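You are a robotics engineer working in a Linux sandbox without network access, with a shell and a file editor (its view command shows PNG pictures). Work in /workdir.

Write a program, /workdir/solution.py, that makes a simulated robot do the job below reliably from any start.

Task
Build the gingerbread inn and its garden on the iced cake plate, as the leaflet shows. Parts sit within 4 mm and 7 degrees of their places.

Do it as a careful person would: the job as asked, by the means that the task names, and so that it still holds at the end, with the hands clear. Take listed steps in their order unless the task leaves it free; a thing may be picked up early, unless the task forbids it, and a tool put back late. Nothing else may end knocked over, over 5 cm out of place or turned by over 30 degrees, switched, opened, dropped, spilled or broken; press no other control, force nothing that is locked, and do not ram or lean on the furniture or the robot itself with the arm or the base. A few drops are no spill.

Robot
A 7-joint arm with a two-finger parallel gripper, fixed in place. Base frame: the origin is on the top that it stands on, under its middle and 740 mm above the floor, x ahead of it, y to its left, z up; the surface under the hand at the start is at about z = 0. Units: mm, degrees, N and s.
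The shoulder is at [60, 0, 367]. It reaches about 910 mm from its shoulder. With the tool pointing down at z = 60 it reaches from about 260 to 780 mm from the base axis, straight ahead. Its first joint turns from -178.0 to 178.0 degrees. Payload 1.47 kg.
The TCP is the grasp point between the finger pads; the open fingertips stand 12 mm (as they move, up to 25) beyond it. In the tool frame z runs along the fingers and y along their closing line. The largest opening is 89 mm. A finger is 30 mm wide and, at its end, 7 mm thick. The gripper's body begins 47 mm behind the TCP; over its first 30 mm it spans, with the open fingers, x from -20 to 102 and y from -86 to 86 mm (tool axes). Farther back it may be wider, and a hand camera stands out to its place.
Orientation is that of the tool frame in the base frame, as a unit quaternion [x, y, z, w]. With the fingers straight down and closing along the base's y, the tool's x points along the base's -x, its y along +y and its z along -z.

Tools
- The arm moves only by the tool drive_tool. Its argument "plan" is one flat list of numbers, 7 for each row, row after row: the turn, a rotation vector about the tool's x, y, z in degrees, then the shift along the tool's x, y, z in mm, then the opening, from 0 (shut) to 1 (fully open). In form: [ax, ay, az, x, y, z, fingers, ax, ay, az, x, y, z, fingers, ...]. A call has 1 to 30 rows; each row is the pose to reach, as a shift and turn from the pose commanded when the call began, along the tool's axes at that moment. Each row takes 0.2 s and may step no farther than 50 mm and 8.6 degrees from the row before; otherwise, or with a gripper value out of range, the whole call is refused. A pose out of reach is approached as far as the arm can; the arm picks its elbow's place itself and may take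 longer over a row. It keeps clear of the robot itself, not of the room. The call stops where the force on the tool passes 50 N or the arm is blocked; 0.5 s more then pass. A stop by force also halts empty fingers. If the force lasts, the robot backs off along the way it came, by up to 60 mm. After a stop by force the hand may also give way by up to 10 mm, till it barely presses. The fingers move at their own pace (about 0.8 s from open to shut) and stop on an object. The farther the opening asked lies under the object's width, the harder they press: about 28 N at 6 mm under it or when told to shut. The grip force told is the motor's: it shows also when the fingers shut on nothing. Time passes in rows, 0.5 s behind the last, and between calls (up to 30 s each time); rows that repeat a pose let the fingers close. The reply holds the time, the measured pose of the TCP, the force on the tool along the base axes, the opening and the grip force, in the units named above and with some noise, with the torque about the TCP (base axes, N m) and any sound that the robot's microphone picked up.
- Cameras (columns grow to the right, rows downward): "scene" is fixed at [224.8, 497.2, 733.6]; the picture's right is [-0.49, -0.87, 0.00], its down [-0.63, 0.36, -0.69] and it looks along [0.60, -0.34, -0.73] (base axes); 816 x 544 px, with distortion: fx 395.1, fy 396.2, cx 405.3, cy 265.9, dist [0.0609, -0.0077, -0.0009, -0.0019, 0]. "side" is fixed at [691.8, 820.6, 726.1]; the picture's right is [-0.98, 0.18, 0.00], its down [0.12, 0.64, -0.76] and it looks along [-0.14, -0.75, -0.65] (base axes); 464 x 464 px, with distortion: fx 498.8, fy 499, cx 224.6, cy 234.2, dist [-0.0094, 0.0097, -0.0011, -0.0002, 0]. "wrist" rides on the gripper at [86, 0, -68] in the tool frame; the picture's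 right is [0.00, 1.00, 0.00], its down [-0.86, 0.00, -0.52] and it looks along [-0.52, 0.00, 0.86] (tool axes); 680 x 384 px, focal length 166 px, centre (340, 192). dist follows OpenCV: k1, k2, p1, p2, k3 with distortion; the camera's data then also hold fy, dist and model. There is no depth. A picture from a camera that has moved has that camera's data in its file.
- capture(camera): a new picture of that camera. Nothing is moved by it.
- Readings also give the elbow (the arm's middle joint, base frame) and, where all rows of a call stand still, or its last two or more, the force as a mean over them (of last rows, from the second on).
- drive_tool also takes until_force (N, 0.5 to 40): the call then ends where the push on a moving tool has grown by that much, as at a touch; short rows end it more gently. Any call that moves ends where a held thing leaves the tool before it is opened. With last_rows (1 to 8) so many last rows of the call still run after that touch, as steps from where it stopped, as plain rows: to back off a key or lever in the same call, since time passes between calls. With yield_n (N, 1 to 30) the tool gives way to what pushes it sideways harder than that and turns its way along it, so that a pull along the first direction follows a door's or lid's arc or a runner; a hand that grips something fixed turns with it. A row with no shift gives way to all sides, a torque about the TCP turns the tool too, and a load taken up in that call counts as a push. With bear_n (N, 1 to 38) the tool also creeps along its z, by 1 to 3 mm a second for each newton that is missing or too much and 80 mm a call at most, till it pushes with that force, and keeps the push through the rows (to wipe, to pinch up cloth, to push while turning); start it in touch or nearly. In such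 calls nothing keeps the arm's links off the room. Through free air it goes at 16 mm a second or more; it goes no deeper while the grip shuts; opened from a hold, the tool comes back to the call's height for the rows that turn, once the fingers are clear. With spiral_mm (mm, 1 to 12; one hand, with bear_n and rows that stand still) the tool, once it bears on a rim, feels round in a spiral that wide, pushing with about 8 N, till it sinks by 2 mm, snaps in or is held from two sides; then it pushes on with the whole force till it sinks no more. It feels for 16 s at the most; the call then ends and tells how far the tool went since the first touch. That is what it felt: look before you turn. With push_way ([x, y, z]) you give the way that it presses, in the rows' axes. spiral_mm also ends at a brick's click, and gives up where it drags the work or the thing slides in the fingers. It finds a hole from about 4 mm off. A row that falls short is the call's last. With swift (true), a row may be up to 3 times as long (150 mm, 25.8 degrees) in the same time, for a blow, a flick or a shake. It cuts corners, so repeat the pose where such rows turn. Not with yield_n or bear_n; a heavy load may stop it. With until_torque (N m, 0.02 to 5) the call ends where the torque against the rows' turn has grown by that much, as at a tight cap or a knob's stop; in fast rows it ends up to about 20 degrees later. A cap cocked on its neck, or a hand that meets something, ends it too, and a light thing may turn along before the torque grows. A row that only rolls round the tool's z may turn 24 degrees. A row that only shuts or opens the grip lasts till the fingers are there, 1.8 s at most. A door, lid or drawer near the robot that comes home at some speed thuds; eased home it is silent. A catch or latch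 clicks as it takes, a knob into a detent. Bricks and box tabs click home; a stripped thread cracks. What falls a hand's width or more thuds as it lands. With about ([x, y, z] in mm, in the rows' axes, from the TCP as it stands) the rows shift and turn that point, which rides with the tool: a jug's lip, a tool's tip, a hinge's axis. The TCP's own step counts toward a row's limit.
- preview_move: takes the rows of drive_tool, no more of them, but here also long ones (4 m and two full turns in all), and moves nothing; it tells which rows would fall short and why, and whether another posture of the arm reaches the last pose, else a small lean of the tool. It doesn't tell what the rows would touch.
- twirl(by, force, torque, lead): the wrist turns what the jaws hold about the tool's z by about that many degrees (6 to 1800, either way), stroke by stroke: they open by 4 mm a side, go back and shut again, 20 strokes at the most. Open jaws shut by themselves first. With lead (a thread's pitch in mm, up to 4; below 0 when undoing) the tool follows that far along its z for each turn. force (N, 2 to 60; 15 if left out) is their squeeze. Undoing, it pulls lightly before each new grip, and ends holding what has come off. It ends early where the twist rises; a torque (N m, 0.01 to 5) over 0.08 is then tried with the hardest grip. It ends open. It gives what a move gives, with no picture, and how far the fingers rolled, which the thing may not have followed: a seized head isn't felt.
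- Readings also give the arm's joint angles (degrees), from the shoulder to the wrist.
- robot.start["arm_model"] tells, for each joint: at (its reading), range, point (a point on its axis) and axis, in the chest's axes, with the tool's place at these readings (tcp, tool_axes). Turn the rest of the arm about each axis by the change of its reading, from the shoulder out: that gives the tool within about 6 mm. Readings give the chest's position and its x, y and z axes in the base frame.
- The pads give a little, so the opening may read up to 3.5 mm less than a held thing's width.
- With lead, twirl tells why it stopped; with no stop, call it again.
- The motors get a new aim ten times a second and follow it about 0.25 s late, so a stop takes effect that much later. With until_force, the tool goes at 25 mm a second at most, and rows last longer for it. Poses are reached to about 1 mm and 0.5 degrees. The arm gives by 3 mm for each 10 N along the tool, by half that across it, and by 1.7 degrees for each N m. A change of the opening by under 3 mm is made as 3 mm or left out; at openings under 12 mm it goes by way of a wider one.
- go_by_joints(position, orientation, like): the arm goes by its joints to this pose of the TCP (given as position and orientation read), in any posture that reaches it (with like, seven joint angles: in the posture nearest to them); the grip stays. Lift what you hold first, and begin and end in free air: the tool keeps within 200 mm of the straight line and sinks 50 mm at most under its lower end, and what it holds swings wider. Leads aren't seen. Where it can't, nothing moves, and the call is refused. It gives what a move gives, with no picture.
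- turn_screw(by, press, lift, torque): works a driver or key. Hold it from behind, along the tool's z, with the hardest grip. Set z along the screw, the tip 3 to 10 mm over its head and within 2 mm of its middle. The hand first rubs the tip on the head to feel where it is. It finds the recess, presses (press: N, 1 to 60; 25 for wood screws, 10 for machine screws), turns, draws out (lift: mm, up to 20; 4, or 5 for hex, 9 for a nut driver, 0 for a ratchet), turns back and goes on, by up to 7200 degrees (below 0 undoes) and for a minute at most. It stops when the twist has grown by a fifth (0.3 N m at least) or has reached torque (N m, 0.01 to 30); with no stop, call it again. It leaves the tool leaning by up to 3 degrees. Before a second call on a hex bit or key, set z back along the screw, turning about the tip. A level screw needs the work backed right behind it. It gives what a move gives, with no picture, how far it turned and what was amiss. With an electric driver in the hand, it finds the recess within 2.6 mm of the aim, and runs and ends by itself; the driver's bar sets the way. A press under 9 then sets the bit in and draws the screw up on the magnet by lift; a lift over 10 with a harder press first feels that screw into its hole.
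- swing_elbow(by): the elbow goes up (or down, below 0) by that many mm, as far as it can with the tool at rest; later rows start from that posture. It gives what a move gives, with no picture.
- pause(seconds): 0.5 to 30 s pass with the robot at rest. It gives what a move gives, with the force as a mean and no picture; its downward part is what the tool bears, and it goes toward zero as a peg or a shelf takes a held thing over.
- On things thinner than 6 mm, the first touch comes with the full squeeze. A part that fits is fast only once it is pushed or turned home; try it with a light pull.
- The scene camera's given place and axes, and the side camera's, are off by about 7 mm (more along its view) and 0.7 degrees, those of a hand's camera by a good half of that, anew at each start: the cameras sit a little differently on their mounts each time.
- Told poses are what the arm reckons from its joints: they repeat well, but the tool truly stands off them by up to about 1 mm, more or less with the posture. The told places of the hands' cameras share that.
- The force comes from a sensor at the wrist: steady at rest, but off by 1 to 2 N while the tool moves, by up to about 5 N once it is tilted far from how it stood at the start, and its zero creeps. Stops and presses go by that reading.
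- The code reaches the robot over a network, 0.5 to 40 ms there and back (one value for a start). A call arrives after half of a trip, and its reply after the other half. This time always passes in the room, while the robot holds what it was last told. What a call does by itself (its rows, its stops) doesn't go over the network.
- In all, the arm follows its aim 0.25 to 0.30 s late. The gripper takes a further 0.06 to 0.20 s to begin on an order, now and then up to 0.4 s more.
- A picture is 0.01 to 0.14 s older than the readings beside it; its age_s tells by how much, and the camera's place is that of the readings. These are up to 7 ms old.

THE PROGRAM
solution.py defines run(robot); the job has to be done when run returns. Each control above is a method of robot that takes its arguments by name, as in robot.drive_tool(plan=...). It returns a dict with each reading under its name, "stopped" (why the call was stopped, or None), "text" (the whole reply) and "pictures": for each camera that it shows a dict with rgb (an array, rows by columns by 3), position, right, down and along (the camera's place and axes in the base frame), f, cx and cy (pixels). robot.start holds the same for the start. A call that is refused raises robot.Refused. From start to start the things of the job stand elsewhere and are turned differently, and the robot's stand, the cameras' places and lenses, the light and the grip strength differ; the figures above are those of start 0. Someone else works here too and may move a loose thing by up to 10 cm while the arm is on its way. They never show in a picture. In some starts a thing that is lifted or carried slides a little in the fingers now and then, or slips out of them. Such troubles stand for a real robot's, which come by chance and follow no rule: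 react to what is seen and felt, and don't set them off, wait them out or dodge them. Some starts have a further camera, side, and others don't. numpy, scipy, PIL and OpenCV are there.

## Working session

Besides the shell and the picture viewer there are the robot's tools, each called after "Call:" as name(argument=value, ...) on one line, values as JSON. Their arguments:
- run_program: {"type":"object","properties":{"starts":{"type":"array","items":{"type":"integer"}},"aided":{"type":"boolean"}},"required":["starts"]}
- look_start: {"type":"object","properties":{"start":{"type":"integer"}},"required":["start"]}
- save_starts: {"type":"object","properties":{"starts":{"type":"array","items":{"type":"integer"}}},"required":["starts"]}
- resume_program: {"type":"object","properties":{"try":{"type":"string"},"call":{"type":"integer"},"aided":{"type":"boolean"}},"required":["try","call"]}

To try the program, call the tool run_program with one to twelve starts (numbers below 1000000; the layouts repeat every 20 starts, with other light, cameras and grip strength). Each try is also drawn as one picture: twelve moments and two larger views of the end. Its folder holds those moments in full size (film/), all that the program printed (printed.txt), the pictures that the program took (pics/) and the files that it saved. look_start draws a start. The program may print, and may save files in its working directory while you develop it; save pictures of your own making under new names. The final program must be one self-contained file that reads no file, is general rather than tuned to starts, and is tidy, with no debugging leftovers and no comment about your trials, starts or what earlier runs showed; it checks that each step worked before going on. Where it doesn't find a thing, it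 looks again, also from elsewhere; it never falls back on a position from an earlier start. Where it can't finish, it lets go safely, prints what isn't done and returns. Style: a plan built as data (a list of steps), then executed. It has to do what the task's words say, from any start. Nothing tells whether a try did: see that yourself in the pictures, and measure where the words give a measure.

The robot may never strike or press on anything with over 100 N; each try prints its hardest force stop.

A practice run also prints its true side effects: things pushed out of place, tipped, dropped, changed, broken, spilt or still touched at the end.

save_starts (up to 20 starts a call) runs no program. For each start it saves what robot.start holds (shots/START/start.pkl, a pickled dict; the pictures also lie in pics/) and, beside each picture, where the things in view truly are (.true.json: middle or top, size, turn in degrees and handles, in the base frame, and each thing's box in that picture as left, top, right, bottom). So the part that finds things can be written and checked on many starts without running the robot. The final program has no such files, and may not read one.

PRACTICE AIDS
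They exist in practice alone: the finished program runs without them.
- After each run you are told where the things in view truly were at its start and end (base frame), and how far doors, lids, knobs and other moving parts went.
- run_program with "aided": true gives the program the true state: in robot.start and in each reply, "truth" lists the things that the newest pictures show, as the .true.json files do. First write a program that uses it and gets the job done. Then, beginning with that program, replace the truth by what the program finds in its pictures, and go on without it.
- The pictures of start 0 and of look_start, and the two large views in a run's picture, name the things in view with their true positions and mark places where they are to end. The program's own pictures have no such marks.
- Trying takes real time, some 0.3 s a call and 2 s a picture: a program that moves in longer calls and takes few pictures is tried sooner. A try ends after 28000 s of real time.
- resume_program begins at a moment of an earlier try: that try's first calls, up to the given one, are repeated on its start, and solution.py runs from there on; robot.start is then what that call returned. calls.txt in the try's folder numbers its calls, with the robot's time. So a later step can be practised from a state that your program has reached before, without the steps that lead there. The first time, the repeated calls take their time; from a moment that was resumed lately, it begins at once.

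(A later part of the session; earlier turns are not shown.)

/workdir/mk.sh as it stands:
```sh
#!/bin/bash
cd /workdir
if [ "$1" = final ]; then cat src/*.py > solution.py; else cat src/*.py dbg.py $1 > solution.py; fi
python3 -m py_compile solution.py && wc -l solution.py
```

```bash
cd /workdir; cat src/d_plan.py
```

```text
# ---------------------------------------------------------------- reach, room and grips

SHOULDER = np.array([60.0, 0.0, 367.0])
ARM_SPAN, ARM_FOLDED, WRIST_BACK, WRIST_SIDE = 648.8, 122.0, 246.8, 76.0
DOWN = turn("y", 180)
FLATTEST = -0.35  # the upward part of the tool's axis when it leans most

# How much of a part the pads must cover, and how much is enough, in square mm.
PAD_AREAS = {"gumdrop": (35, 70), "stick": (90, 200), "ridge": (45, 60), "split fir": (180, 400),
             "pointed fir": (85, 300), "sign": (250, 700), "fence": (260, 530)}

# Opposite edges by which a part can be taken when it lies flat: x and z of the middle between them, the angle of
# the closing line from x, the width between the edges, their length, and the play that the open fingers can have.
FIR_RIMS = [(0, 30.5, 0, 49, 3, 9), (0, 5.5, 0, 60, 11, 9)]
RIMS = {
    "wall": [(0, 30, 90, 60, 76, 9), (58, 30, 90, 60, 13, 9), (-58, 30, 90, 60, 13, 9), (0, 43, 0, 80, 27, 3.7),
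             (57.5, 43, 0, 15, 27, 3.7), (-57.5, 43, 0, 15, 27, 3.7)],
    "gable": [(67.5, 17, 0, 15, 27, 3.7), (-67.5, 17, 0, 15, 27, 3.7)],
    "split fir": FIR_RIMS,
    "pointed fir": FIR_RIMS,
    "fence": [(0, 14, 0, 80, 28, 8.9), (0, 18, 90, 36, 3, 9), (32, 18, 90, 36, 3, 9), (-32, 18, 90, 36, 3, 9)],
    "sign": [(0, 48, 0, 42, 25, 9), (0, 30.5, 90, 61, 24, 9)],
    "gumdrop": [(0, 10.5, 90, 21, 5, 6)],
    "stick": [(0, 30, 90, 60, 7, 9)],
}

# The width of what the fingers take, and their openings for going over it and for letting go of it.
Jaws = collections.namedtuple("Jaws", "width wide ajar")

# A way to take a part: where it is, where it goes, and the tool's pose in the part's frame.
Grip = collections.namedtuple("Grip", "cost source place tool jaws")


@functools.cache
def cloud(shape):
    """Points strewn over a solid's surface."""
    step = 3.0 if np.ptp(shape.points, axis=0).max() < 200 else 8.0
    points = [np.linspace(shape.points[a], shape.points[b], 2 + int(norm(shape.points[a] - shape.points[b]) / step))
              for a, b in shape.edges[:, :2]]
    for face, n in zip(shape.faces, shape.normals):
        corners = shape.points[face]
        u = np.cross(n, np.eye(3)[np.argmin(abs(n))])
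        axes = np.array([u, np.cross(n, u)]) / norm(u)
        flat = (corners - corners[0]) @ axes.T / step
        low = np.floor(flat.min(0))
        if np.ptp(flat, axis=0).min() > 2.5:
            mask = np.zeros((np.ceil(flat.max(0)) - low + 1).astype(int)[::-1], np.uint8)
            cv2.fillPoly(mask, [np.rint((flat - low) * 16).astype(np.int32)], 1, cv2.LINE_8, 4)
            inner = np.argwhere(cv2.erode(mask, np.ones((3, 3)), borderValue=0))[:, ::-1]
            points.append(corners[0] + (inner + low) * step @ axes)
    return thinned(np.vstack(points), 1.5)


def thinned(points, step):
    return points[np.unique(np.rint(points / step), axis=0, return_index=True)[1]]


def clouds(bodies):
    return np.vstack([apply(b.pose, cloud(b.shape)) for b in bodies if b.name != "table"])


def room_left(tool, boxes, points, most):
    """By how much boxes in the tool frame keep more than their due room from the points (below 0: too near)."""
    p = tool[:3, :3].T.astype(np.float32) @ points - (tool[:3, 3] @ tool[:3, :3]).astype(np.float32)[:, None]
    low, high, due = boxes[:, 0:6:2, None], boxes[:, 1:6:2, None], boxes[:, 6]
    reach = (due + most)[:, None, None]
    outer = np.float32(low - reach), np.float32(high + reach)
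    p = p.compress(((p > outer[0].min(0)) & (p < outer[1].max(0))).all(0), 1)
    which, close = np.nonzero(((p > outer[0]) & (p < outer[1])).all(1))
    gaps = np.maximum(low[which, :, 0] - p.T[close], p.T[close] - high[which, :, 0])
    return (norm(np.maximum(gaps, 0), axis=1) + np.minimum(gaps.max(1), 0) - due[which]).min(initial=most)


def bounds(points):
    """The box round the points, as room_left takes it."""
    return np.r_[np.c_[points.min(0), points.max(0)].ravel(), 0][None]


def nearby(points, tool, radius=330.0):
    """The points round a pose, as columns."""
    return np.ascontiguousarray(points[norm(points - tool[:3, 3], axis=1) < radius].T, np.float32)


def outward(position, axis):
    """The way from the shoulder to the wrist: its part along the tool's axis and its part across."""
    way = position - WRIST_BACK * axis - SHOULDER
    along = (way * axis).sum(-1)
    return along, way - along[..., None] * axis


def stretch_left(tool):
    along, across = outward(tool[..., :3, 3], tool[..., :3, 2])
    return ARM_SPAN - np.hypot(along, norm(across, axis=-1) - WRIST_SIDE)


def reach_left(tool):
    """How far a pose, or each of a stack, lies inside the arm's reach."""
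    across = outward(tool[..., :3, 3], tool[..., :3, 2])[1]
    radius = norm((tool[..., :3, 3] - SHOULDER)[..., :2], axis=-1)
    stretch = stretch_left(tool)
    return np.min([stretch, ARM_SPAN - ARM_FOLDED - stretch, norm(across, axis=-1) - 120, radius - 150], 0)


def roll_of(tool):
    """The last joint's angle with the elbow up: 0 where the camera is on the far side."""
    across = outward(tool[..., :3, 3], tool[..., :3, 2])[1]
    return np.degrees(np.arctan2(-(across * tool[..., :3, 1]).sum(-1), (across * tool[..., :3, 0]).sum(-1)))


def posed(position, axis, roll):
    axis = axis / norm(axis)
    across = outward(position, axis)[1]
    T = shift(*position)
    T[:3, :3] = np.c_[across, np.cross(axis, across), axis * norm(across)] / norm(across)
    return T @ turn("z", roll)


def straight(A, B):
    """Poses from A to B, close together, on the straight way that never takes the last joint through its limit."""
    (mm, degrees), rolls = apart(A, B), (roll_of(A), roll_of(B))
    count = 2 + int(max(mm / 20, degrees / 7, np.ptp(rolls) / 7))
    return [posed(T[:3, 3], T[:3, 2], roll) for T, roll in zip(np.linspace(A, B, count), np.linspace(*rolls, count))]


def within(tool, spare):
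    """The pose drawn in toward the shoulder, or pushed out, as far as the arm needs."""
    way = (tool[:3, 3] - SHOULDER) * (1, 1, 0)
    for _ in range(150):
        if reach_left(tool) >= spare:
            break
        tool = shift(*(-2 if stretch_left(tool) < spare else 2) * way / norm(way)) @ tool
    return tool


def strain(tools):
    """A cost for a row of poses near the arm's limits; infinite beyond them."""
    spare, roll = reach_left(tools).min(0), abs(roll_of(tools)).max(0)
    cost = np.maximum(0, 30 - spare) ** 2 / 40 + np.maximum(0, roll - 115) ** 2 / 100
    steep = tools[0, ..., 2, 2]
    return np.where((spare < 4) | (roll > 155) | (steep > FLATTEST), np.inf, cost + 60 * np.maximum(0, steep + 0.7))


@functools.cache
def silhouette(kind):
    """The part as the finger pads meet it: points 1.5 mm apart in its x and z."""
    outline = OUTLINES.get(kind) or {"gumdrop": mirrored([(9, 0), (9, 12)]), "stick": mirrored([(4.5, 0), (4.5, 60)]),
                                     "ridge": mirrored([(57, -1.5), (57, 1.5)])}[kind]
    outline = np.array(outline, np.float32)
    grid = np.array([(x, z) for x in np.arange(-89.25, 90, 1.5) for z in np.arange(-0.75, 125, 1.5)])
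    return grid[[cv2.pointPolygonTest(outline, (float(x), float(z)), False) > 0 for x, z in grid]]


def grip_at(width, x, z, lean, flip):
    """The tool in the part's frame, with the middle of the fingertips at x, z."""
    return shift(x, 0, z) @ turn("y", lean) @ turn("z", 180 * flip) @ DOWN @ shift(0, 0, -fingertip(width))


@functools.cache
def face_grips(kind):
    """Ways to hold a part by its faces: their costs and the tool's poses in the part's frame."""
    flesh = silhouette(kind)
    middle, half, top = flesh.mean(0), flesh[:, 0].max(), flesh[:, 1].max()
    least, enough = PAD_AREAS.get(kind, (300, 800))
    xs = {"gumdrop": np.arange(-9, 10, 3), "stick": np.arange(-9, 10, 3), "pointed fir": np.arange(-24, 25, 3)}
    zs = {"gumdrop": np.arange(6, 10, 0.5), "ridge": np.arange(-4, 4, 1.0), "pointed fir": np.arange(53.5, 85, 1.5)}
    xs, zs = xs.get(kind, np.arange(-60, 61, 6)), zs.get(kind, np.arange(top - 36, top - 6, 3.0))
    costs, poses = [], []
    for lean in range(-60, 61, 6):
        s, c = np.sin(np.radians(lean)), np.cos(np.radians(lean))
        for x, z in itertools.product(xs[abs(xs) < half + 6], zs):
            across, depth = ((flesh - (x, z)) @ [[c, s], [-s, c]]).T
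            touched = (abs(across) < 14.5) & (depth > 1) & (depth < 36)
            area = touched.sum() * 2.25
            if area < least or (depth[abs(across) < 22] > 44).any():
                continue
            cost = (abs(lean) / 4 + (lean / 16) ** 2
                    + abs(flesh[touched, 0].mean() - middle[0]) / 4 + abs(across[touched].mean()) / 3
                    + 25 * max(0, 1 - area / enough) + 4 * max(0, area / enough - 1.25))
            if kind == "ridge":
                cost += 0.7 * (15 * abs(s) - z)
            if kind == "gumdrop":
                cost += 4 * (z - 6)
            for flip in (0,) if kind in ROUND else (0, 1):
                costs.append(cost)
                poses.append(grip_at(WIDTHS[kind], x, z, lean, flip))
    return np.array(costs), np.array(poses)


def spins(kind):
    """Turns after which a part looks the same."""
    return np.array([turn("z", a) for a in range(0, 360, 15 if kind in ROUND else 180)])


def raised(T, by):
    return shift(0, 0, by) @ T


def drawn_out(tool, by):
    """The tool moved as steeply up as it can go without pushing a pad against what is between them."""
    closing = tool[..., :3, 1]
    way = UP - closing * closing[..., 2:]
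    moved = tool.copy()
    moved[..., :3, 3] += by * way / np.maximum(norm(way, axis=-1, keepdims=True), 1e-6)
    return moved


def backed(T, by):
    return T @ shift(0, 0, -by)


def let_go_at(kind, place, grip, second):
    """Where a part is when the fingers open. A roof is let go with its top a little lifted, the second one
    by the finger's thickness; the long stick is let go just over its groove, a gumdrop just over its ring's floor."""
    if kind == "roof" and tilt(place) > 10:
        inner = -4.0 * np.sign(place[2, 1])
        return place @ shift(0, inner, 0) @ turn("x", np.sign(inner) * (9.5 if second else 2.0)) @ shift(0, -inner, 0)
    if kind == "ridge":
        tip = fingertip(WIDTHS[kind])
        bottom = (place @ grip @ [(-15, 15), (0, 0), (tip, tip), (1, 1)])[..., 2, :].min(-1)
        return place + (place[2, 3] + 2.0 - bottom)[..., None, None] * (shift(0, 0, 1) - np.eye(4))
    return raised(place, 1.0) if kind == "gumdrop" else place


def taking(tools):
    """Poses that the hand passes as it takes a part."""
    return np.array([tools, drawn_out(tools, 25), drawn_out(tools, 70)])


def leaving(tools):
    """Poses that the hand passes as it sets a part down and leaves it."""
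    return np.array([tools, raised(tools, 25), raised(tools, 70), backed(tools, 30)])


def cheapest(costs, ways, boxes, points, limit=np.inf):
    """The cost and number of the cheapest way on which the boxes keep off the points; None if all pass the limit."""
    chosen = (limit, None)
    for n in np.argsort(costs):
        if costs[n] >= chosen[0]:
            break
        room = 3.0
        for T in ways[:, n]:
            room = room_left(T, boxes, points, room) if room >= 0 else room
        if room >= 0 and costs[n] + 3 - room < chosen[0]:
            chosen = (costs[n] + 3 - room, n)
    return chosen


def choose_grip(kind, source, place, points, second):
    """The best grip by the faces that takes a standing part from source to place, or None. Source and place come
    back turned as that grip needs them. The hand keeps off the points."""
    (costs, tools), width = face_grips(kind), WIDTHS[kind]
    jaws = Jaws(width, width + 14, width + (5 if kind == "roof" else 7))
    sources, places = source @ spins(kind), place @ spins(kind)
    picks = taking(sources[:, None] @ tools)
    drops = leaving(np.array([let_go_at(kind, T, tools, second) @ tools for T in places]))
    pick_strain, drop_strain = strain(picks), strain(drops)
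    wide, ajar = hand_boxes(jaws.wide, width), hand_boxes(jaws.ajar, width)
    before, after = nearby(points, source, 400), nearby(points, place, 400)
    best, limit = None, np.inf
    least = costs + pick_strain.min(0) + drop_strain.min(0)
    for n in np.argsort(least):
        if least[n] >= limit - 0.5:
            break
        spare = limit - costs[n]
        drop_cost, drop = cheapest(drop_strain[:, n], drops[:, :, n], ajar, after, spare - pick_strain[:, n].min())
        if drop is None:
            continue
        pick_cost, pick = cheapest(pick_strain[:, n], picks[:, :, n], wide, before, spare - drop_cost)
        if pick is not None:
            limit = costs[n] + pick_cost + drop_cost
            best = Grip(limit, sources[pick], places[drop], tools[n], jaws)
    return best


def surroundings(board):
    """Points for the table round the board, for where the leaflet may stand, and for the robot's own stand."""
    table = np.mgrid[-560:560:8, -380:LEAFLET_Y:8, 0:1].reshape(3, -1).T
    x, up = np.mgrid[-330:380:12, 0:520:10].reshape(2, -1)
    stand = np.mgrid[2:160:6, -146:227:6, 80:111:30].reshape(3, -1).T
    return np.vstack([apply(board, table[(abs(table[:, 0]) > 390) | (table[:, 1] < -210)]),
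                      apply(board, np.c_[x, LEAFLET_Y + 0.577 * up, np.minimum(up, 270)]), stand])


def cleared(tool, boxes, points, spare):
    """The pose, within reach and raised as little as leaves room for the boxes."""
    while room_left(within(tool, spare), boxes, nearby(points, tool), 1.0) < 0:
        tool = raised(tool, 10)
    return within(tool, spare)


def ground_under(points, board):
    """The height of the table, the board or the plate under each point."""
    x, y = np.moveaxis(apply(inv(board), points)[..., :2], -1, 0)
    over_plate, over_board = (abs(x) < 157) & (abs(y) < 109), (abs(x) < 387) & (y > -207) & (y < 117)
    return np.select([over_plate, over_board], [ICING_TOP, BOARD_TOP], 0)


# ---------------------------------------------------------------- taking up a part that has fallen


def from_under_eaves(points, plate):
    """The shortest level shift that takes the points out from under the roof."""
    points = apply(inv(plate), points) - (0, HOUSE_Y, 0)
    under = points[(abs(points) < OVERHANG + (EAVE_Z,)).all(1)]
    return min((side * plate[:3, k] * (OVERHANG[k] - side * under[:, k]).max(initial=0)
                for k in (0, 1) for side in (1, -1)), key=norm)


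def free_rests(part, others, fixtures, board, rng):
    """Where on the board there is room to set a part down, as two lists of costs and poses. In the first it ends
    upright: at best in a holder, or so little tipped that it rights itself. In the second it lies flat, on its
    end or as it lies now. others and fixtures are points of the other parts and of the rest."""
    kind, points = part.kind, part.shape.points

    def free(cost, T, *shunned):
        room = all(room_left(board @ T, bounds(points), nearby(s, board @ T, 200), 7.0) > 6 for s in shunned)
        return [(cost, pose) for pose in board @ T @ spins(kind)] if room else []

    def resting(spot, attitudes):
        for cost, attitude in attitudes:
            T = spot @ attitude @ shift(*-part.middle)
            yield from free(cost, raised(T, BOARD_TOP - apply(T, points)[:, 2].min()), fixtures, others)

    holders = [p.home for p in kit_parts(None) if p.kind == kind or (kind in OUTLINES and p.kind in OUTLINES)]
    upright, anyhow = free(0, part.home, others), []
    for T in holders:
        upright += free(4, T, others) + free(30, raised(T, 8), others)
    standing = [(20, np.eye(4))] * (kind != "ridge")
    standing += [(50, turn("y", 28))] * (kind == "gumdrop" or part.stuff == "fir")
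    lying = [(100, turn("x", 90 * (kind != "ridge"))), (130, shift(*-part.pose[:3, 3]) @ part.pose)] * (kind != "roof")
    lying += [(100, turn("y", 90))] * (kind in ("wall", "fence"))
    for x, y, yaw in rng.uniform((-340, -190, 0), (340, 100, 360), (100 if kind in ROUND else 1500, 3)):
        spot = shift(x, y) @ turn("z", yaw)
        upright += resting(spot, standing)
        anyhow += resting(spot, lying)
    return upright, [anyhow[n] for n in rng.permutation(len(anyhow))]


def lowest(tools, boxes):
    """For a stack of poses, how low the boxes come with their due room."""
    sides = (tools[:, None, 2, :3, None] * boxes[:, :6].reshape(-1, 3, 2)).min(-1).sum(-1)
    return tools[:, 2, 3] + (sides - boxes[:, 6]).min(-1)


def best_rest(grips, rests, points):
    """Of the grips, the one that does best with one of the rests as its place; or None."""
    best, limit = None, np.inf
    costs, poses = np.array([cost for cost, _ in rests], float), np.reshape([pose for _, pose in rests], (-1, 4, 4))
    for grip in sorted(grips, key=lambda grip: grip.cost):
        if grip.cost + costs.min(initial=np.inf) >= limit:
            break
        ways, boxes = leaving(poses @ grip.tool), hand_boxes(grip.jaws.ajar, grip.jaws.width)
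        totals = np.where(lowest(ways[0], boxes) < BOARD_TOP - 0.5, np.inf, grip.cost + costs + strain(ways))
        cost, n = cheapest(totals, ways, boxes, points, limit)
        if n is not None:
            best, limit = grip._replace(cost=cost, place=poses[n]), cost
    return best


def pinches(kind):
    """Where the pads can meet a part: a frame whose y is the closing line, the points in its x and z where the
    pads bear, and the jaws."""
    flesh, width = silhouette(kind), WIDTHS[kind]
    yield np.eye(4), flesh[abs(flesh[:, 0]) < 1.5] if kind in ROUND else flesh, Jaws(width, width + 9, width + 7)
    for x, z, angle, width, length, play in RIMS.get(kind, []):
        flesh = np.mgrid[-3.75:4:1.5, 0.75 - length / 2:length / 2:1.5].reshape(2, -1).T
        yield shift(x, 0, z) @ turn("y", angle) @ turn("z", 90), flesh, Jaws(width, width + play, width + play)


def strewn_tools(kind, source, pinch, board, rng):
    """Poses of the tool, drawn by chance, that come at the pinch from above and stop short of the ground."""
    frame, flesh, jaws = pinch
    tools = source @ [turn("z", spin * (kind in ROUND)) @ frame @ grip_at(jaws.width, 0, 0, lean, spin > 180)
                      for lean, spin in rng.uniform(0, 360, (500, 2))]
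    tools = np.tile(tools[tools[:, 2, 2] < FLATTEST], (20, 1, 1))
    aims = rng.choice(flesh, len(tools)) @ (source @ frame)[:3, ::2].T
    offsets = np.einsum("ni,nij->nj", aims, tools[:, :3, ::2]) + rng.uniform((-16, 2), (16, 22), (len(tools), 2))
    tools[:, :3, 3] += np.einsum("nij,nj->ni", tools[:, :3, ::2], offsets)
    outer = jaws.wide / 2 + 6
    corners = np.array([(x, y, fingertip(jaws.width), 1) for x in (-15, 15) for y in (-outer, outer)])
    tips = (corners @ tools.transpose(0, 2, 1))[..., :3]
    sunk = np.maximum(ground_under(tips, board) + 1.2 - tips[..., 2], 0).max(1, keepdims=True)
    return drawn_out(tools, sunk / np.maximum(norm(tools[:, :2, 1], axis=1, keepdims=True), 0.3))


def makeshift_grips(kind, source, pinch, points, board, rng):
    """Grips from any side that keep off the points; a pad's corner will do."""
    (frame, flesh, jaws), tools = pinch, strewn_tools(kind, source, pinch, board, rng)
    tip, boxes = fingertip(jaws.width), hand_boxes(jaws.wide, jaws.width + 2.2)
    least = np.clip(0.09 * len(flesh), 11, 100)
    centre = apply(source, np.insert(silhouette(kind).mean(0), 1, 0))
    flesh, strains = apply(source @ frame, np.insert(flesh, 1, 0, 1)), strain(taking(tools))
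    for tool, cost in zip(tools[strains < np.inf], strains[strains < np.inf]):
        across, _, along = apply(inv(tool), flesh).T
        touched = (abs(across) < 14.5) & (along < tip - 0.5) & (along > tip - 36)
        area = touched.sum() * 2.25
        if area >= least and all(room_left(T, boxes, points, 1.0) >= 0 for T in taking(tool)):
            lever, tight = norm(flesh[touched].mean(0) - centre), jaws.wide < jaws.width + 5
            cost += 30 * least / area + 300 / least + lever / 4 + 40 * tight
            yield Grip(cost, source, None, inv(source) @ tool, jaws)


def choose_rescue(kind, source, upright, anyhow, points, board, rng, tried=()):
    """The best grip that takes a part, however it lies, to an upright rest; failing that, to another rest from
    which it can then be stood up; or None. It shuns poses of the tool that have been tried before."""
    def with_sequel(grip):
        sequel = choose_rescue(kind, grip.place, upright, [], points, board, rng)
        return grip.cost + (sequel.cost if sequel else 500)

    def repeats(grip):
        return sum(max(apart(source @ grip.tool, T)) < 20 for T in tried)

    before = nearby(np.vstack([points, apply(source, cloud(SHAPES[kind]))]), source, 400)
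    after = nearby(points, board, 700)
    grips = [grip._replace(cost=grip.cost + 30 * repeats(grip)) for pinch in pinches(kind)
             for grip in itertools.islice(makeshift_grips(kind, source, pinch, before, board, rng), 150)]
    stages = filter(None, (best_rest(grips, [rest], after) for rest in anyhow[:200]))
    return best_rest(grips, upright, after) or min(itertools.islice(stages, 12), key=with_sequel, default=None)
```

```bash
cd /workdir; rm -rf src_v10; cp -r src src_v10; ./mk.sh final; cp solution.py final_v10.py; awk 'length>120' solution.py; grep -n "open(\|pickle\|truth\|log(" solution.py; python3 -m pyflakes solution.py 2>&1 | head
```

```text
1901 solution.py
324:# Each stuff's colour as log(red / green), log(blue / green) and a scaled log of its brightness.
338:    log = np.log(np.maximum(rgb, 0) + 8.0)
1155:        self.image = cv2.GaussianBlur(np.float32(np.log(odds) / 3), (0, 0), 0.8)
python3.13: No module named pyflakes
```

Call:
run_program(starts=[120,121,122,123,124,125,126,127,128,129,130,131])

```text
start 120: the program ran to its end; ended at 882 s after 445 calls; force stops 0; side effects: none; picture: runs/035_start120/film.png
truly, at the start (base frame, mm): iced cake plate middle [559.0, 43.0, 29.0], turned 135.0 degrees; gingerbread side wall middle [838.0, -76.0, 44.0], turned 135.0 degrees; gingerbread gable middle [689.0, -222.0, 77.0], turned 135.0 degrees; gingerbread roof middle [764.0, -149.0, 62.0], turned 135.0 degrees; split fir biscuit middle [372.0, 174.0, 52.0], turned 135.0 degrees; pointed fir biscuit middle [335.0, 138.0, 60.0], turned 135.0 degrees; gingerbread fence middle [402.0, 218.0, 32.0], turned 135.0 degrees; gingerbread side wall middle [875.0, -40.0, 44.0], turned 135.0 degrees; gingerbread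 gable middle [727.0, -186.0, 77.0], turned 135.0 degrees; gingerbread roof middle [801.0, -113.0, 62.0], turned 135.0 degrees; split fir biscuit middle [302.0, 246.0, 52.0], turned 135.0 degrees; pointed fir biscuit middle [265.0, 209.0, 60.0], turned 135.0 degrees; gingerbread fence middle [439.0, 254.0, 32.0], turned 135.0 degrees; gingerbread sign middle [342.0, 299.0, 45.0], turned 135.0 degrees; short peppermint stick middle [621.0, 223.0, 44.0], turned 135.0 degrees; short peppermint stick middle [582.0, 262.0, 44.0], turned 135.0 degrees
truly, at the end (base frame, mm): iced cake plate middle [559.0, 43.0, 29.0], turned 135.0 degrees; gingerbread side wall middle [573.0, -21.0, 60.0], turned 45.0 degrees; gingerbread gable middle [567.0, 49.0, 93.0], turned 135.0 degrees; gingerbread roof middle [506.0, 46.0, 126.0], turned -135.0 degrees; split fir biscuit middle [613.0, -76.0, 68.0], turned -135.0 degrees; pointed fir biscuit middle [612.0, -76.0, 76.0], turned 135.0 degrees; gingerbread fence middle [561.0, 178.0, 48.0], turned 134.0 degrees; gingerbread side wall middle [496.0, 57.0, 60.0], turned 45.0 degrees; gingerbread gable middle [503.0, -14.0, 93.0], turned 135.0 degrees; gingerbread roof middle [564.0, -11.0, 126.0], turned -135.0 degrees; split fir biscuit middle [441.0, 98.0, 68.0], turned -136.0 degrees; pointed fir biscuit middle [440.0, 98.0, 76.0], turned -46.0 degrees; gingerbread fence middle [695.0, 42.0, 48.0], turned 134.0 degrees; gingerbread sign middle [498.0, 161.0, 61.0], turned -45.0 degrees; short peppermint stick middle [647.0, 91.0, 60.0], turned 179.0 degrees; short peppermint stick middle [608.0, 130.0, 60.0], turned -151.0 degrees
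With 5 of 20 parts in place: the roof didn't go home.

start 121: the program ran to its end; ended at 666 s after 365 calls; force stops 0; side effects: none; picture: runs/035_start121/film.png
truly, at the start (base frame, mm): iced cake plate middle [249.0, 438.0, 29.0], turned 96.0 degrees; gingerbread side wall middle [392.0, 171.0, 44.0], turned 96.0 degrees; gingerbread gable middle [185.0, 150.0, 77.0], turned 96.0 degrees; gingerbread roof middle [289.0, 161.0, 62.0], turned 96.0 degrees; split fir biscuit middle [186.0, 658.0, 52.0], turned 96.0 degrees; pointed fir biscuit middle [134.0, 653.0, 60.0], turned 96.0 degrees; gingerbread fence middle [237.0, 673.0, 32.0], turned 96.0 degrees; gingerbread side wall middle [444.0, 177.0, 44.0], turned 96.0 degrees; gingerbread gable middle [237.0, 156.0, 77.0], turned 96.0 degrees; gingerbread roof middle [341.0, 166.0, 62.0], turned 96.0 degrees; split fir biscuit middle [176.0, 758.0, 52.0], turned 96.0 degrees; pointed fir biscuit middle [124.0, 752.0, 60.0], turned 96.0 degrees; gingerbread fence middle [288.0, 679.0, 32.0], turned 96.0 degrees; gingerbread sign middle [240.0, 774.0, 45.0], turned 96.0 degrees; short peppermint stick middle [410.0, 540.0, 44.0], turned 96.0 degrees; short peppermint stick middle [404.0, 595.0, 44.0], turned 96.0 degrees
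truly, at the end (base frame, mm): iced cake plate middle [249.0, 438.0, 29.0], turned 96.0 degrees; gingerbread side wall middle [221.0, 380.0, 60.0], turned 6.0 degrees; gingerbread gable middle [260.0, 439.0, 93.0], turned 96.0 degrees; gingerbread roof middle [219.0, 394.0, 126.0], turned 6.0 degrees; split fir biscuit middle [218.0, 313.0, 68.0], turned 6.0 degrees; pointed fir biscuit middle [218.0, 313.0, 76.0], turned 96.0 degrees; gingerbread fence middle [335.0, 543.0, 48.0], turned 96.0 degrees; gingerbread side wall middle [209.0, 490.0, 60.0], turned -174.0 degrees; gingerbread gable middle [170.0, 430.0, 93.0], turned 96.0 degrees; gingerbread roof middle [210.0, 475.0, 126.0], turned 6.0 degrees; split fir biscuit middle [193.0, 556.0, 68.0], turned 6.0 degrees; pointed fir biscuit middle [193.0, 556.0, 76.0], turned 95.0 degrees; gingerbread fence middle [354.0, 353.0, 48.0], turned 96.0 degrees; gingerbread sign middle [277.0, 571.0, 61.0], turned 96.0 degrees; short peppermint stick middle [348.0, 420.0, 60.0], turned 96.0 degrees; short peppermint stick middle [342.0, 476.0, 60.0], turned 126.0 degrees

start 122: the program ran to its end; ended at 1045 s after 534 calls; force stops 0; side effects: none; picture: runs/035_start122/film.png
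truly, at the start (base frame, mm): iced cake plate middle [360.0, 350.0, 29.0], turned 91.0 degrees; gingerbread side wall middle [480.0, 72.0, 44.0], turned 91.0 degrees; gingerbread gable middle [272.0, 68.0, 77.0], turned 91.0 degrees; gingerbread roof middle [376.0, 70.0, 62.0], turned 91.0 degrees; split fir biscuit middle [316.0, 574.0, 52.0], turned 91.0 degrees; pointed fir biscuit middle [264.0, 573.0, 60.0], turned 91.0 degrees; gingerbread fence middle [367.0, 585.0, 32.0], turned 91.0 degrees; gingerbread side wall middle [532.0, 72.0, 44.0], turned 91.0 degrees; gingerbread gable middle [324.0, 69.0, 77.0], turned 91.0 degrees; gingerbread roof middle [428.0, 71.0, 62.0], turned 91.0 degrees; split fir biscuit middle [314.0, 674.0, 52.0], turned 91.0 degrees; pointed fir biscuit middle [262.0, 673.0, 60.0], turned 91.0 degrees; gingerbread fence middle [419.0, 586.0, 32.0], turned 91.0 degrees; gingerbread sign middle [380.0, 685.0, 45.0], turned 91.0 degrees; short peppermint stick middle [529.0, 437.0, 44.0], turned 91.0 degrees; short peppermint stick middle [528.0, 492.0, 44.0], turned 91.0 degrees
truly, at the end (base frame, mm): iced cake plate middle [360.0, 349.0, 29.0], turned 91.0 degrees; gingerbread side wall middle [325.0, 294.0, 60.0], turned 1.0 degrees; gingerbread gable middle [369.0, 349.0, 93.0], turned 91.0 degrees; gingerbread roof middle [326.0, 308.0, 126.0], turned -179.0 degrees; split fir biscuit middle [317.0, 227.0, 68.0], turned 1.0 degrees; pointed fir biscuit middle [316.0, 227.0, 76.0], turned 91.0 degrees; gingerbread fence middle [455.0, 446.0, 48.0], turned 91.0 degrees; gingerbread side wall middle [324.0, 403.0, 60.0], turned 1.0 degrees; gingerbread gable middle [280.0, 348.0, 93.0], turned 91.0 degrees; gingerbread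 roof middle [325.0, 389.0, 126.0], turned 1.0 degrees; split fir biscuit middle [313.0, 471.0, 68.0], turned 1.0 degrees; pointed fir biscuit middle [312.0, 471.0, 76.0], turned 91.0 degrees; gingerbread fence middle [457.0, 256.0, 48.0], turned 91.0 degrees; gingerbread sign middle [398.0, 479.0, 61.0], turned 91.0 degrees; short peppermint stick middle [457.0, 324.0, 60.0], turned 91.0 degrees; short peppermint stick middle [455.0, 379.0, 60.0], turned 121.0 degrees
With 3 of 20 parts in place: the gable didn't go home.
With 13 of 20 parts in place: a part isn't where it was.
With 14 of 20 parts in place: the red gumdrop has left the fingers.

start 123: the program ran to its end; ended at 787 s after 393 calls; force stops 0; side effects: none; picture: runs/035_start123/film.png
truly, at the start (base frame, mm): iced cake plate middle [325.0, -348.0, 29.0], turned 0.0 degrees; gingerbread side wall middle [45.0, -460.0, 44.0], turned 0.0 degrees; gingerbread gable middle [46.0, -252.0, 77.0], turned 0.0 degrees; gingerbread roof middle [45.0, -356.0, 62.0], turned 0.0 degrees; split fir biscuit middle [551.0, -308.0, 52.0], turned 0.0 degrees; pointed fir biscuit middle [551.0, -256.0, 60.0], turned 0.0 degrees; gingerbread fence middle [560.0, -360.0, 32.0], turned 0.0 degrees; gingerbread side wall middle [44.0, -512.0, 44.0], turned 0.0 degrees; gingerbread gable middle [46.0, -304.0, 77.0], turned 0.0 degrees; gingerbread roof middle [45.0, -408.0, 62.0], turned 0.0 degrees; split fir biscuit middle [651.0, -309.0, 52.0], turned 0.0 degrees; pointed fir biscuit middle [651.0, -257.0, 60.0], turned 0.0 degrees; gingerbread fence middle [560.0, -412.0, 32.0], turned 0.0 degrees; gingerbread sign middle [660.0, -375.0, 45.0], turned 0.0 degrees; short peppermint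 stick middle [409.0, -518.0, 44.0], turned 0.0 degrees; short peppermint stick middle [464.0, -519.0, 44.0], turned 0.0 degrees
truly, at the end (base frame, mm): iced cake plate middle [325.0, -348.0, 29.0], turned 0.0 degrees; gingerbread side wall middle [270.0, -312.0, 60.0], turned -91.0 degrees; gingerbread gable middle [324.0, -358.0, 93.0], turned -1.0 degrees; gingerbread roof middle [284.0, -312.0, 126.0], turned -91.0 degrees; split fir biscuit middle [203.0, -302.0, 68.0], turned -91.0 degrees; pointed fir biscuit middle [203.0, -301.0, 76.0], turned -1.0 degrees; gingerbread fence middle [419.0, -445.0, 48.0], turned 0.0 degrees; gingerbread side wall middle [380.0, -313.0, 60.0], turned -91.0 degrees; gingerbread gable middle [325.0, -268.0, 93.0], turned 179.0 degrees; gingerbread roof middle [365.0, -312.0, 126.0], turned -91.0 degrees; split fir biscuit middle [448.0, -303.0, 68.0], turned -91.0 degrees; pointed fir biscuit middle [448.0, -303.0, 76.0], turned -1.0 degrees; gingerbread fence middle [230.0, -443.0, 48.0], turned 179.0 degrees; gingerbread sign middle [453.0, -389.0, 61.0], turned -1.0 degrees; short peppermint stick middle [297.0, -443.0, 60.0], turned 30.0 degrees; short peppermint stick middle [353.0, -444.0, 60.0], turned 75.0 degrees
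With 13 of 20 parts in place: a part isn't where it was.

start 124: the program ran to its end; ended at 771 s after 393 calls; force stops 0; side effects: none; picture: runs/035_start124/film.png
truly, at the start (base frame, mm): iced cake plate middle [423.0, -309.0, 29.0], turned -7.0 degrees; gingerbread side wall middle [132.0, -390.0, 44.0], turned -7.0 degrees; gingerbread gable middle [156.0, -184.0, 77.0], turned -7.0 degrees; gingerbread roof middle [144.0, -287.0, 62.0], turned -7.0 degrees; split fir biscuit middle [652.0, -295.0, 52.0], turned -7.0 degrees; pointed fir biscuit middle [658.0, -243.0, 60.0], turned -7.0 degrees; gingerbread fence middle [655.0, -348.0, 32.0], turned -7.0 degrees; gingerbread side wall middle [126.0, -442.0, 44.0], turned -7.0 degrees; gingerbread gable middle [150.0, -236.0, 77.0], turned -7.0 degrees; gingerbread roof middle [138.0, -339.0, 62.0], turned -7.0 degrees; split fir biscuit middle [751.0, -307.0, 52.0], turned -7.0 degrees; pointed fir biscuit middle [757.0, -255.0, 60.0], turned -7.0 degrees; gingerbread fence middle [649.0, -399.0, 32.0], turned -7.0 degrees; gingerbread sign middle [753.0, -374.0, 45.0], turned -7.0 degrees; short peppermint stick middle [488.0, -488.0, 44.0], turned -7.0 degrees; short peppermint stick middle [542.0, -495.0, 44.0], turned -7.0 degrees
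truly, at the end (base frame, mm): iced cake plate middle [423.0, -309.0, 29.0], turned -7.0 degrees; gingerbread side wall middle [373.0, -268.0, 60.0], turned -97.0 degrees; gingerbread gable middle [422.0, -319.0, 93.0], turned -7.0 degrees; gingerbread roof middle [386.0, -270.0, 126.0], turned 83.0 degrees; split fir biscuit middle [308.0, -250.0, 68.0], turned -97.0 degrees; pointed fir biscuit middle [307.0, -250.0, 76.0], turned -7.0 degrees; gingerbread fence middle [506.0, -415.0, 48.0], turned -6.0 degrees; gingerbread side wall middle [482.0, -281.0, 60.0], turned -97.0 degrees; gingerbread gable middle [432.0, -229.0, 93.0], turned -7.0 degrees; gingerbread roof middle [467.0, -279.0, 126.0], turned -97.0 degrees; split fir biscuit middle [550.0, -279.0, 68.0], turned -97.0 degrees; pointed fir biscuit middle [550.0, -280.0, 76.0], turned -7.0 degrees; gingerbread fence middle [318.0, -393.0, 48.0], turned -7.0 degrees; gingerbread sign middle [547.0, -364.0, 61.0], turned -7.0 degrees; short peppermint stick middle [384.0, -401.0, 60.0], turned -7.0 degrees; short peppermint stick middle [440.0, -407.0, 60.0], turned 24.0 degrees
With 12 of 20 parts in place: a part isn't where it was.

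start 125: the program ran to its end; ended at 790 s after 392 calls; force stops 0; side effects: none; picture: runs/035_start125/film.png
truly, at the start (base frame, mm): iced cake plate middle [579.0, 84.0, 29.0], turned 140.0 degrees; gingerbread side wall middle [867.0, -10.0, 44.0], turned 140.0 degrees; gingerbread gable middle [733.0, -169.0, 77.0], turned 140.0 degrees; gingerbread roof middle [800.0, -89.0, 62.0], turned 140.0 degrees; split fir biscuit middle [381.0, 198.0, 52.0], turned 140.0 degrees; pointed fir biscuit middle [347.0, 158.0, 60.0], turned 140.0 degrees; gingerbread fence middle [407.0, 244.0, 32.0], turned 140.0 degrees; gingerbread side wall middle [901.0, 30.0, 44.0], turned 140.0 degrees; gingerbread gable middle [766.0, -129.0, 77.0], turned 140.0 degrees; gingerbread roof middle [833.0, -50.0, 62.0], turned 140.0 degrees; split fir biscuit middle [305.0, 263.0, 52.0], turned 140.0 degrees; pointed fir biscuit middle [271.0, 223.0, 60.0], turned 140.0 degrees; gingerbread fence middle [441.0, 284.0, 32.0], turned 140.0 degrees; gingerbread sign middle [340.0, 319.0, 45.0], turned 140.0 degrees; short peppermint stick middle [624.0, 268.0, 44.0], turned 140.0 degrees; short peppermint stick middle [582.0, 304.0, 44.0], turned 140.0 degrees
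truly, at the end (base frame, mm): iced cake plate middle [579.0, 84.0, 29.0], turned 140.0 degrees; gingerbread side wall middle [599.0, 21.0, 60.0], turned 50.0 degrees; gingerbread gable middle [586.0, 90.0, 93.0], turned 140.0 degrees; gingerbread roof middle [526.0, 82.0, 126.0], turned -130.0 degrees; split fir biscuit middle [644.0, -30.0, 68.0], turned -130.0 degrees; pointed fir biscuit middle [644.0, -29.0, 76.0], turned -40.0 degrees; gingerbread fence middle [569.0, 217.0, 48.0], turned 140.0 degrees; gingerbread side wall middle [515.0, 92.0, 60.0], turned 50.0 degrees; gingerbread gable middle [529.0, 22.0, 93.0], turned 140.0 degrees; gingerbread roof middle [588.0, 30.0, 126.0], turned -130.0 degrees; split fir biscuit middle [457.0, 128.0, 68.0], turned -131.0 degrees; pointed fir biscuit middle [457.0, 127.0, 76.0], turned -41.0 degrees; gingerbread fence middle [713.0, 95.0, 48.0], turned 140.0 degrees; gingerbread sign middle [508.0, 196.0, 61.0], turned -40.0 degrees; short peppermint stick middle [663.0, 138.0, 60.0], turned -175.0 degrees; short peppermint stick middle [619.0, 174.0, 60.0], turned -145.0 degrees
With 13 of 20 parts in place: a part isn't where it was.

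start 126: the program ran to its end; ended at 706 s after 377 calls; force stops 0; side effects: none; picture: runs/035_start126/film.png
truly, at the start (base frame, mm): iced cake plate middle [523.0, 28.0, 29.0], turned 40.0 degrees; gingerbread side wall middle [384.0, -241.0, 44.0], turned 40.0 degrees; gingerbread gable middle [249.0, -82.0, 77.0], turned 40.0 degrees; gingerbread roof middle [316.0, -162.0, 62.0], turned 40.0 degrees; split fir biscuit middle [667.0, 205.0, 52.0], turned 40.0 degrees; pointed fir biscuit middle [634.0, 245.0, 60.0], turned 40.0 degrees; gingerbread fence middle [709.0, 172.0, 32.0], turned 40.0 degrees; gingerbread side wall middle [418.0, -280.0, 44.0], turned 40.0 degrees; gingerbread gable middle [283.0, -122.0, 77.0], turned 40.0 degrees; gingerbread roof middle [350.0, -201.0, 62.0], turned 40.0 degrees; split fir biscuit middle [743.0, 270.0, 52.0], turned 40.0 degrees; pointed fir biscuit middle [710.0, 310.0, 60.0], turned 40.0 degrees; gingerbread fence middle [742.0, 133.0, 32.0], turned 40.0 degrees; gingerbread sign middle [794.0, 226.0, 45.0], turned 40.0 degrees; short peppermint stick middle [697.0, -46.0, 44.0], turned 40.0 degrees; short peppermint stick middle [739.0, -10.0, 44.0], turned 40.0 degrees
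truly, at the end (base frame, mm): iced cake plate middle [523.0, 28.0, 29.0], turned 40.0 degrees; gingerbread side wall middle [458.0, 19.0, 60.0], turned -50.0 degrees; gingerbread gable middle [529.0, 20.0, 93.0], turned 40.0 degrees; gingerbread roof middle [469.0, 28.0, 126.0], turned -50.0 degrees; split fir biscuit middle [401.0, -17.0, 68.0], turned -50.0 degrees; pointed fir biscuit middle [401.0, -17.0, 76.0], turned 40.0 degrees; gingerbread fence middle [657.0, 17.0, 48.0], turned 40.0 degrees; gingerbread side wall middle [542.0, 90.0, 60.0], turned -50.0 degrees; gingerbread gable middle [471.0, 88.0, 93.0], turned 40.0 degrees; gingerbread roof middle [530.0, 81.0, 126.0], turned 130.0 degrees; split fir biscuit middle [586.0, 142.0, 68.0], turned -50.0 degrees; pointed fir biscuit middle [586.0, 142.0, 76.0], turned 40.0 degrees; gingerbread fence middle [512.0, -107.0, 48.0], turned 40.0 degrees; gingerbread sign middle [646.0, 81.0, 61.0], turned 41.0 degrees; short peppermint stick middle [564.0, -62.0, 60.0], turned 40.0 degrees; short peppermint stick middle [606.0, -27.0, 60.0], turned 71.0 degrees

start 127: the program ran to its end; ended at 722 s after 377 calls; force stops 0; side effects: none; picture: runs/035_start127/film.png
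truly, at the start (base frame, mm): iced cake plate middle [510.0, 36.0, 29.0], turned 48.0 degrees; gingerbread side wall middle [407.0, -249.0, 44.0], turned 48.0 degrees; gingerbread gable middle [253.0, -109.0, 77.0], turned 48.0 degrees; gingerbread roof middle [330.0, -179.0, 62.0], turned 48.0 degrees; split fir biscuit middle [631.0, 230.0, 52.0], turned 48.0 degrees; pointed fir biscuit middle [592.0, 265.0, 60.0], turned 48.0 degrees; gingerbread fence middle [676.0, 202.0, 32.0], turned 48.0 degrees; gingerbread side wall middle [446.0, -284.0, 44.0], turned 48.0 degrees; gingerbread gable middle [292.0, -144.0, 77.0], turned 48.0 degrees; gingerbread roof middle [369.0, -214.0, 62.0], turned 48.0 degrees; split fir biscuit middle [698.0, 304.0, 52.0], turned 48.0 degrees; pointed fir biscuit middle [660.0, 339.0, 60.0], turned 48.0 degrees; gingerbread fence middle [715.0, 168.0, 32.0], turned 48.0 degrees; gingerbread sign middle [754.0, 267.0, 45.0], turned 48.0 degrees; short peppermint stick middle [693.0, -15.0, 44.0], turned 48.0 degrees; short peppermint stick middle [730.0, 25.0, 44.0], turned 48.0 degrees
truly, at the end (base frame, mm): iced cake plate middle [510.0, 36.0, 29.0], turned 48.0 degrees; gingerbread side wall middle [447.0, 18.0, 60.0], turned -43.0 degrees; gingerbread gable middle [518.0, 28.0, 93.0], turned 47.0 degrees; gingerbread roof middle [457.0, 29.0, 126.0], turned -43.0 degrees; split fir biscuit middle [395.0, -24.0, 68.0], turned -43.0 degrees; pointed fir biscuit middle [559.0, 158.0, 76.0], turned 48.0 degrees; gingerbread fence middle [644.0, 42.0, 48.0], turned 48.0 degrees; gingerbread side wall middle [522.0, 99.0, 60.0], turned -43.0 degrees; gingerbread gable middle [451.0, 89.0, 93.0], turned 48.0 degrees; gingerbread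 roof middle [511.0, 90.0, 126.0], turned 137.0 degrees; split fir biscuit middle [559.0, 157.0, 68.0], turned -42.0 degrees; pointed fir biscuit middle [395.0, -24.0, 76.0], turned 47.0 degrees; gingerbread fence middle [518.0, -99.0, 48.0], turned 47.0 degrees; gingerbread sign middle [626.0, 105.0, 61.0], turned 48.0 degrees; short peppermint stick middle [562.0, -49.0, 60.0], turned 48.0 degrees; short peppermint stick middle [600.0, -7.0, 60.0], turned 78.0 degrees

start 128: the program ran to its end; ended at 812 s after 414 calls; force stops 0; side effects: none; picture: runs/035_start128/film.png
truly, at the start (base frame, mm): iced cake plate middle [285.0, -408.0, 29.0], turned 2.0 degrees; gingerbread side wall middle [8.0, -530.0, 44.0], turned 2.0 degrees; gingerbread gable middle [3.0, -322.0, 77.0], turned 2.0 degrees; gingerbread roof middle [5.0, -426.0, 62.0], turned 2.0 degrees; split fir biscuit middle [509.0, -361.0, 52.0], turned 2.0 degrees; pointed fir biscuit middle [507.0, -309.0, 60.0], turned 2.0 degrees; gingerbread fence middle [520.0, -413.0, 32.0], turned 2.0 degrees; gingerbread side wall middle [9.0, -582.0, 44.0], turned 2.0 degrees; gingerbread gable middle [4.0, -374.0, 77.0], turned 2.0 degrees; gingerbread roof middle [7.0, -478.0, 62.0], turned 2.0 degrees; split fir biscuit middle [609.0, -358.0, 52.0], turned 2.0 degrees; pointed fir biscuit middle [607.0, -306.0, 60.0], turned 2.0 degrees; gingerbread fence middle [522.0, -465.0, 32.0], turned 2.0 degrees; gingerbread sign middle [621.0, -424.0, 45.0], turned 2.0 degrees; short peppermint stick middle [374.0, -575.0, 44.0], turned 2.0 degrees; short peppermint stick middle [429.0, -574.0, 44.0], turned 2.0 degrees
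truly, at the end (base frame, mm): iced cake plate middle [285.0, -408.0, 29.0], turned 2.0 degrees; gingerbread side wall middle [229.0, -374.0, 60.0], turned -88.0 degrees; gingerbread gable middle [286.0, -418.0, 93.0], turned 1.0 degrees; gingerbread roof middle [244.0, -374.0, 126.0], turned 92.0 degrees; split fir biscuit middle [161.0, -366.0, 68.0], turned -88.0 degrees; pointed fir biscuit middle [162.0, -366.0, 76.0], turned -178.0 degrees; gingerbread fence middle [381.0, -501.0, 48.0], turned 2.0 degrees; gingerbread side wall middle [339.0, -371.0, 60.0], turned -88.0 degrees; gingerbread gable middle [283.0, -328.0, 93.0], turned 1.0 degrees; gingerbread roof middle [325.0, -372.0, 126.0], turned -88.0 degrees; split fir biscuit middle [406.0, -360.0, 68.0], turned -88.0 degrees; pointed fir biscuit middle [406.0, -359.0, 76.0], turned 2.0 degrees; gingerbread fence middle [193.0, -506.0, 48.0], turned -178.0 degrees; gingerbread sign middle [414.0, -444.0, 61.0], turned 2.0 degrees; short peppermint stick middle [260.0, -504.0, 60.0], turned 32.0 degrees; short peppermint stick middle [315.0, -502.0, 60.0], turned 76.0 degrees
With 4 of 20 parts in place: the roof has left the fingers.

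start 129: the program ran to its end; ended at 724 s after 368 calls; force stops 0; side effects: none; picture: runs/035_start129/film.png
truly, at the start (base frame, mm): iced cake plate middle [401.0, -337.0, 29.0], turned 3.0 degrees; gingerbread side wall middle [128.0, -469.0, 44.0], turned 3.0 degrees; gingerbread gable middle [116.0, -261.0, 77.0], turned 3.0 degrees; gingerbread roof middle [122.0, -365.0, 62.0], turned 3.0 degrees; split fir biscuit middle [623.0, -283.0, 52.0], turned 3.0 degrees; pointed fir biscuit middle [620.0, -231.0, 60.0], turned 3.0 degrees; gingerbread fence middle [636.0, -334.0, 32.0], turned 3.0 degrees; gingerbread side wall middle [131.0, -521.0, 44.0], turned 3.0 degrees; gingerbread gable middle [119.0, -313.0, 77.0], turned 3.0 degrees; gingerbread roof middle [125.0, -417.0, 62.0], turned 3.0 degrees; split fir biscuit middle [723.0, -277.0, 52.0], turned 3.0 degrees; pointed fir biscuit middle [720.0, -225.0, 60.0], turned 3.0 degrees; gingerbread fence middle [639.0, -386.0, 32.0], turned 3.0 degrees; gingerbread sign middle [737.0, -342.0, 45.0], turned 3.0 degrees; short peppermint stick middle [496.0, -502.0, 44.0], turned 3.0 degrees; short peppermint stick middle [551.0, -499.0, 44.0], turned 3.0 degrees
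truly, at the end (base frame, mm): iced cake plate middle [401.0, -337.0, 29.0], turned 3.0 degrees; gingerbread side wall middle [344.0, -305.0, 60.0], turned -86.0 degrees; gingerbread gable middle [401.0, -348.0, 93.0], turned -177.0 degrees; gingerbread roof middle [358.0, -305.0, 126.0], turned -87.0 degrees; split fir biscuit middle [276.0, -300.0, 68.0], turned -86.0 degrees; pointed fir biscuit middle [276.0, -300.0, 76.0], turned 4.0 degrees; gingerbread fence middle [501.0, -427.0, 48.0], turned 3.0 degrees; gingerbread side wall middle [454.0, -299.0, 60.0], turned -86.0 degrees; gingerbread gable middle [396.0, -258.0, 93.0], turned 3.0 degrees; gingerbread roof middle [439.0, -299.0, 126.0], turned -87.0 degrees; split fir biscuit middle [520.0, -285.0, 68.0], turned -87.0 degrees; pointed fir biscuit middle [520.0, -285.0, 76.0], turned 4.0 degrees; gingerbread fence middle [311.0, -439.0, 48.0], turned 3.0 degrees; gingerbread sign middle [530.0, -369.0, 61.0], turned 3.0 degrees; short peppermint stick middle [378.0, -435.0, 60.0], turned 34.0 degrees; short peppermint stick middle [434.0, -431.0, 60.0], turned 49.0 degrees

start 130: the program ran to its end; ended at 736 s after 373 calls; force stops 0; side effects: none; picture: runs/035_start130/film.png
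truly, at the start (base frame, mm): iced cake plate middle [552.0, -10.0, 29.0], turned 138.0 degrees; gingerbread side wall middle [836.0, -113.0, 44.0], turned 138.0 degrees; gingerbread gable middle [696.0, -267.0, 77.0], turned 138.0 degrees; gingerbread roof middle [766.0, -190.0, 62.0], turned 138.0 degrees; split fir biscuit middle [358.0, 111.0, 52.0], turned 138.0 degrees; pointed fir biscuit middle [323.0, 73.0, 60.0], turned 138.0 degrees; gingerbread fence middle [386.0, 156.0, 32.0], turned 138.0 degrees; gingerbread side wall middle [871.0, -75.0, 44.0], turned 138.0 degrees; gingerbread gable middle [731.0, -229.0, 77.0], turned 138.0 degrees; gingerbread roof middle [801.0, -152.0, 62.0], turned 138.0 degrees; split fir biscuit middle [284.0, 178.0, 52.0], turned 138.0 degrees; pointed fir biscuit middle [249.0, 140.0, 60.0], turned 138.0 degrees; gingerbread fence middle [421.0, 195.0, 32.0], turned 138.0 degrees; gingerbread sign middle [321.0, 234.0, 45.0], turned 138.0 degrees; short peppermint stick middle [603.0, 173.0, 44.0], turned 138.0 degrees; short peppermint stick middle [563.0, 210.0, 44.0], turned 138.0 degrees
truly, at the end (base frame, mm): iced cake plate middle [552.0, -10.0, 29.0], turned 138.0 degrees; gingerbread side wall middle [569.0, -72.0, 60.0], turned -132.0 degrees; gingerbread gable middle [559.0, -2.0, 93.0], turned 138.0 degrees; gingerbread roof middle [498.0, -8.0, 126.0], turned -132.0 degrees; split fir biscuit middle [613.0, -125.0, 68.0], turned -132.0 degrees; pointed fir biscuit middle [613.0, -125.0, 76.0], turned 138.0 degrees; gingerbread fence middle [547.0, 125.0, 48.0], turned 138.0 degrees; gingerbread side wall middle [488.0, 1.0, 60.0], turned 48.0 degrees; gingerbread gable middle [498.0, -69.0, 93.0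], turned 138.0 degrees; gingerbread roof middle [559.0, -63.0, 126.0], turned -132.0 degrees; split fir biscuit middle [432.0, 39.0, 68.0], turned -132.0 degrees; pointed fir biscuit middle [432.0, 40.0, 76.0], turned 138.0 degrees; gingerbread fence middle [686.0, -3.0, 48.0], turned -42.0 degrees; gingerbread sign middle [485.0, 106.0, 61.0], turned -42.0 degrees; short peppermint stick middle [638.0, 42.0, 60.0], turned -158.0 degrees; short peppermint stick middle [596.0, 80.0, 60.0], turned -147.0 degrees

start 131: the program ran to its end; ended at 736 s after 382 calls; force stops 0; side effects: none; picture: runs/035_start131/film.png
truly, at the start (base frame, mm): iced cake plate middle [377.0, 350.0, 29.0], turned 93.0 degrees; gingerbread side wall middle [508.0, 77.0, 44.0], turned 93.0 degrees; gingerbread gable middle [300.0, 66.0, 77.0], turned 93.0 degrees; gingerbread roof middle [404.0, 71.0, 62.0], turned 93.0 degrees; split fir biscuit middle [323.0, 573.0, 52.0], turned 93.0 degrees; pointed fir biscuit middle [271.0, 570.0, 60.0], turned 93.0 degrees; gingerbread fence middle [375.0, 586.0, 32.0], turned 93.0 degrees; gingerbread side wall middle [560.0, 80.0, 44.0], turned 93.0 degrees; gingerbread gable middle [352.0, 68.0, 77.0], turned 93.0 degrees; gingerbread roof middle [456.0, 74.0, 62.0], turned 93.0 degrees; split fir biscuit middle [318.0, 673.0, 52.0], turned 93.0 degrees; pointed fir biscuit middle [266.0, 670.0, 60.0], turned 93.0 degrees; gingerbread fence middle [427.0, 589.0, 32.0], turned 93.0 degrees; gingerbread sign middle [383.0, 686.0, 45.0], turned 93.0 degrees; short peppermint stick middle [542.0, 445.0, 44.0], turned 93.0 degrees; short peppermint stick middle [539.0, 500.0, 44.0], turned 93.0 degrees
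truly, at the end (base frame, mm): iced cake plate middle [377.0, 350.0, 29.0], turned 93.0 degrees; gingerbread side wall middle [346.0, 293.0, 60.0], turned 3.0 degrees; gingerbread gable middle [388.0, 350.0, 93.0], turned -87.0 degrees; gingerbread roof middle [344.0, 307.0, 126.0], turned 3.0 degrees; split fir biscuit middle [339.0, 226.0, 68.0], turned 3.0 degrees; pointed fir biscuit middle [339.0, 227.0, 76.0], turned 93.0 degrees; gingerbread fence middle [468.0, 451.0, 48.0], turned 93.0 degrees; gingerbread side wall middle [339.0, 403.0, 60.0], turned 3.0 degrees; gingerbread gable middle [297.0, 345.0, 93.0], turned 93.0 degrees; gingerbread roof middle [340.0, 388.0, 126.0], turned -177.0 degrees; split fir biscuit middle [325.0, 469.0, 68.0], turned 3.0 degrees; pointed fir biscuit middle [326.0, 469.0, 76.0], turned 93.0 degrees; gingerbread fence middle [478.0, 261.0, 48.0], turned 93.0 degrees; gingerbread sign middle [410.0, 480.0, 61.0], turned 93.0 degrees; short peppermint stick middle [474.0, 328.0, 60.0], turned 123.0 degrees; short peppermint stick middle [471.0, 383.0, 60.0], turned 139.0 degrees
```

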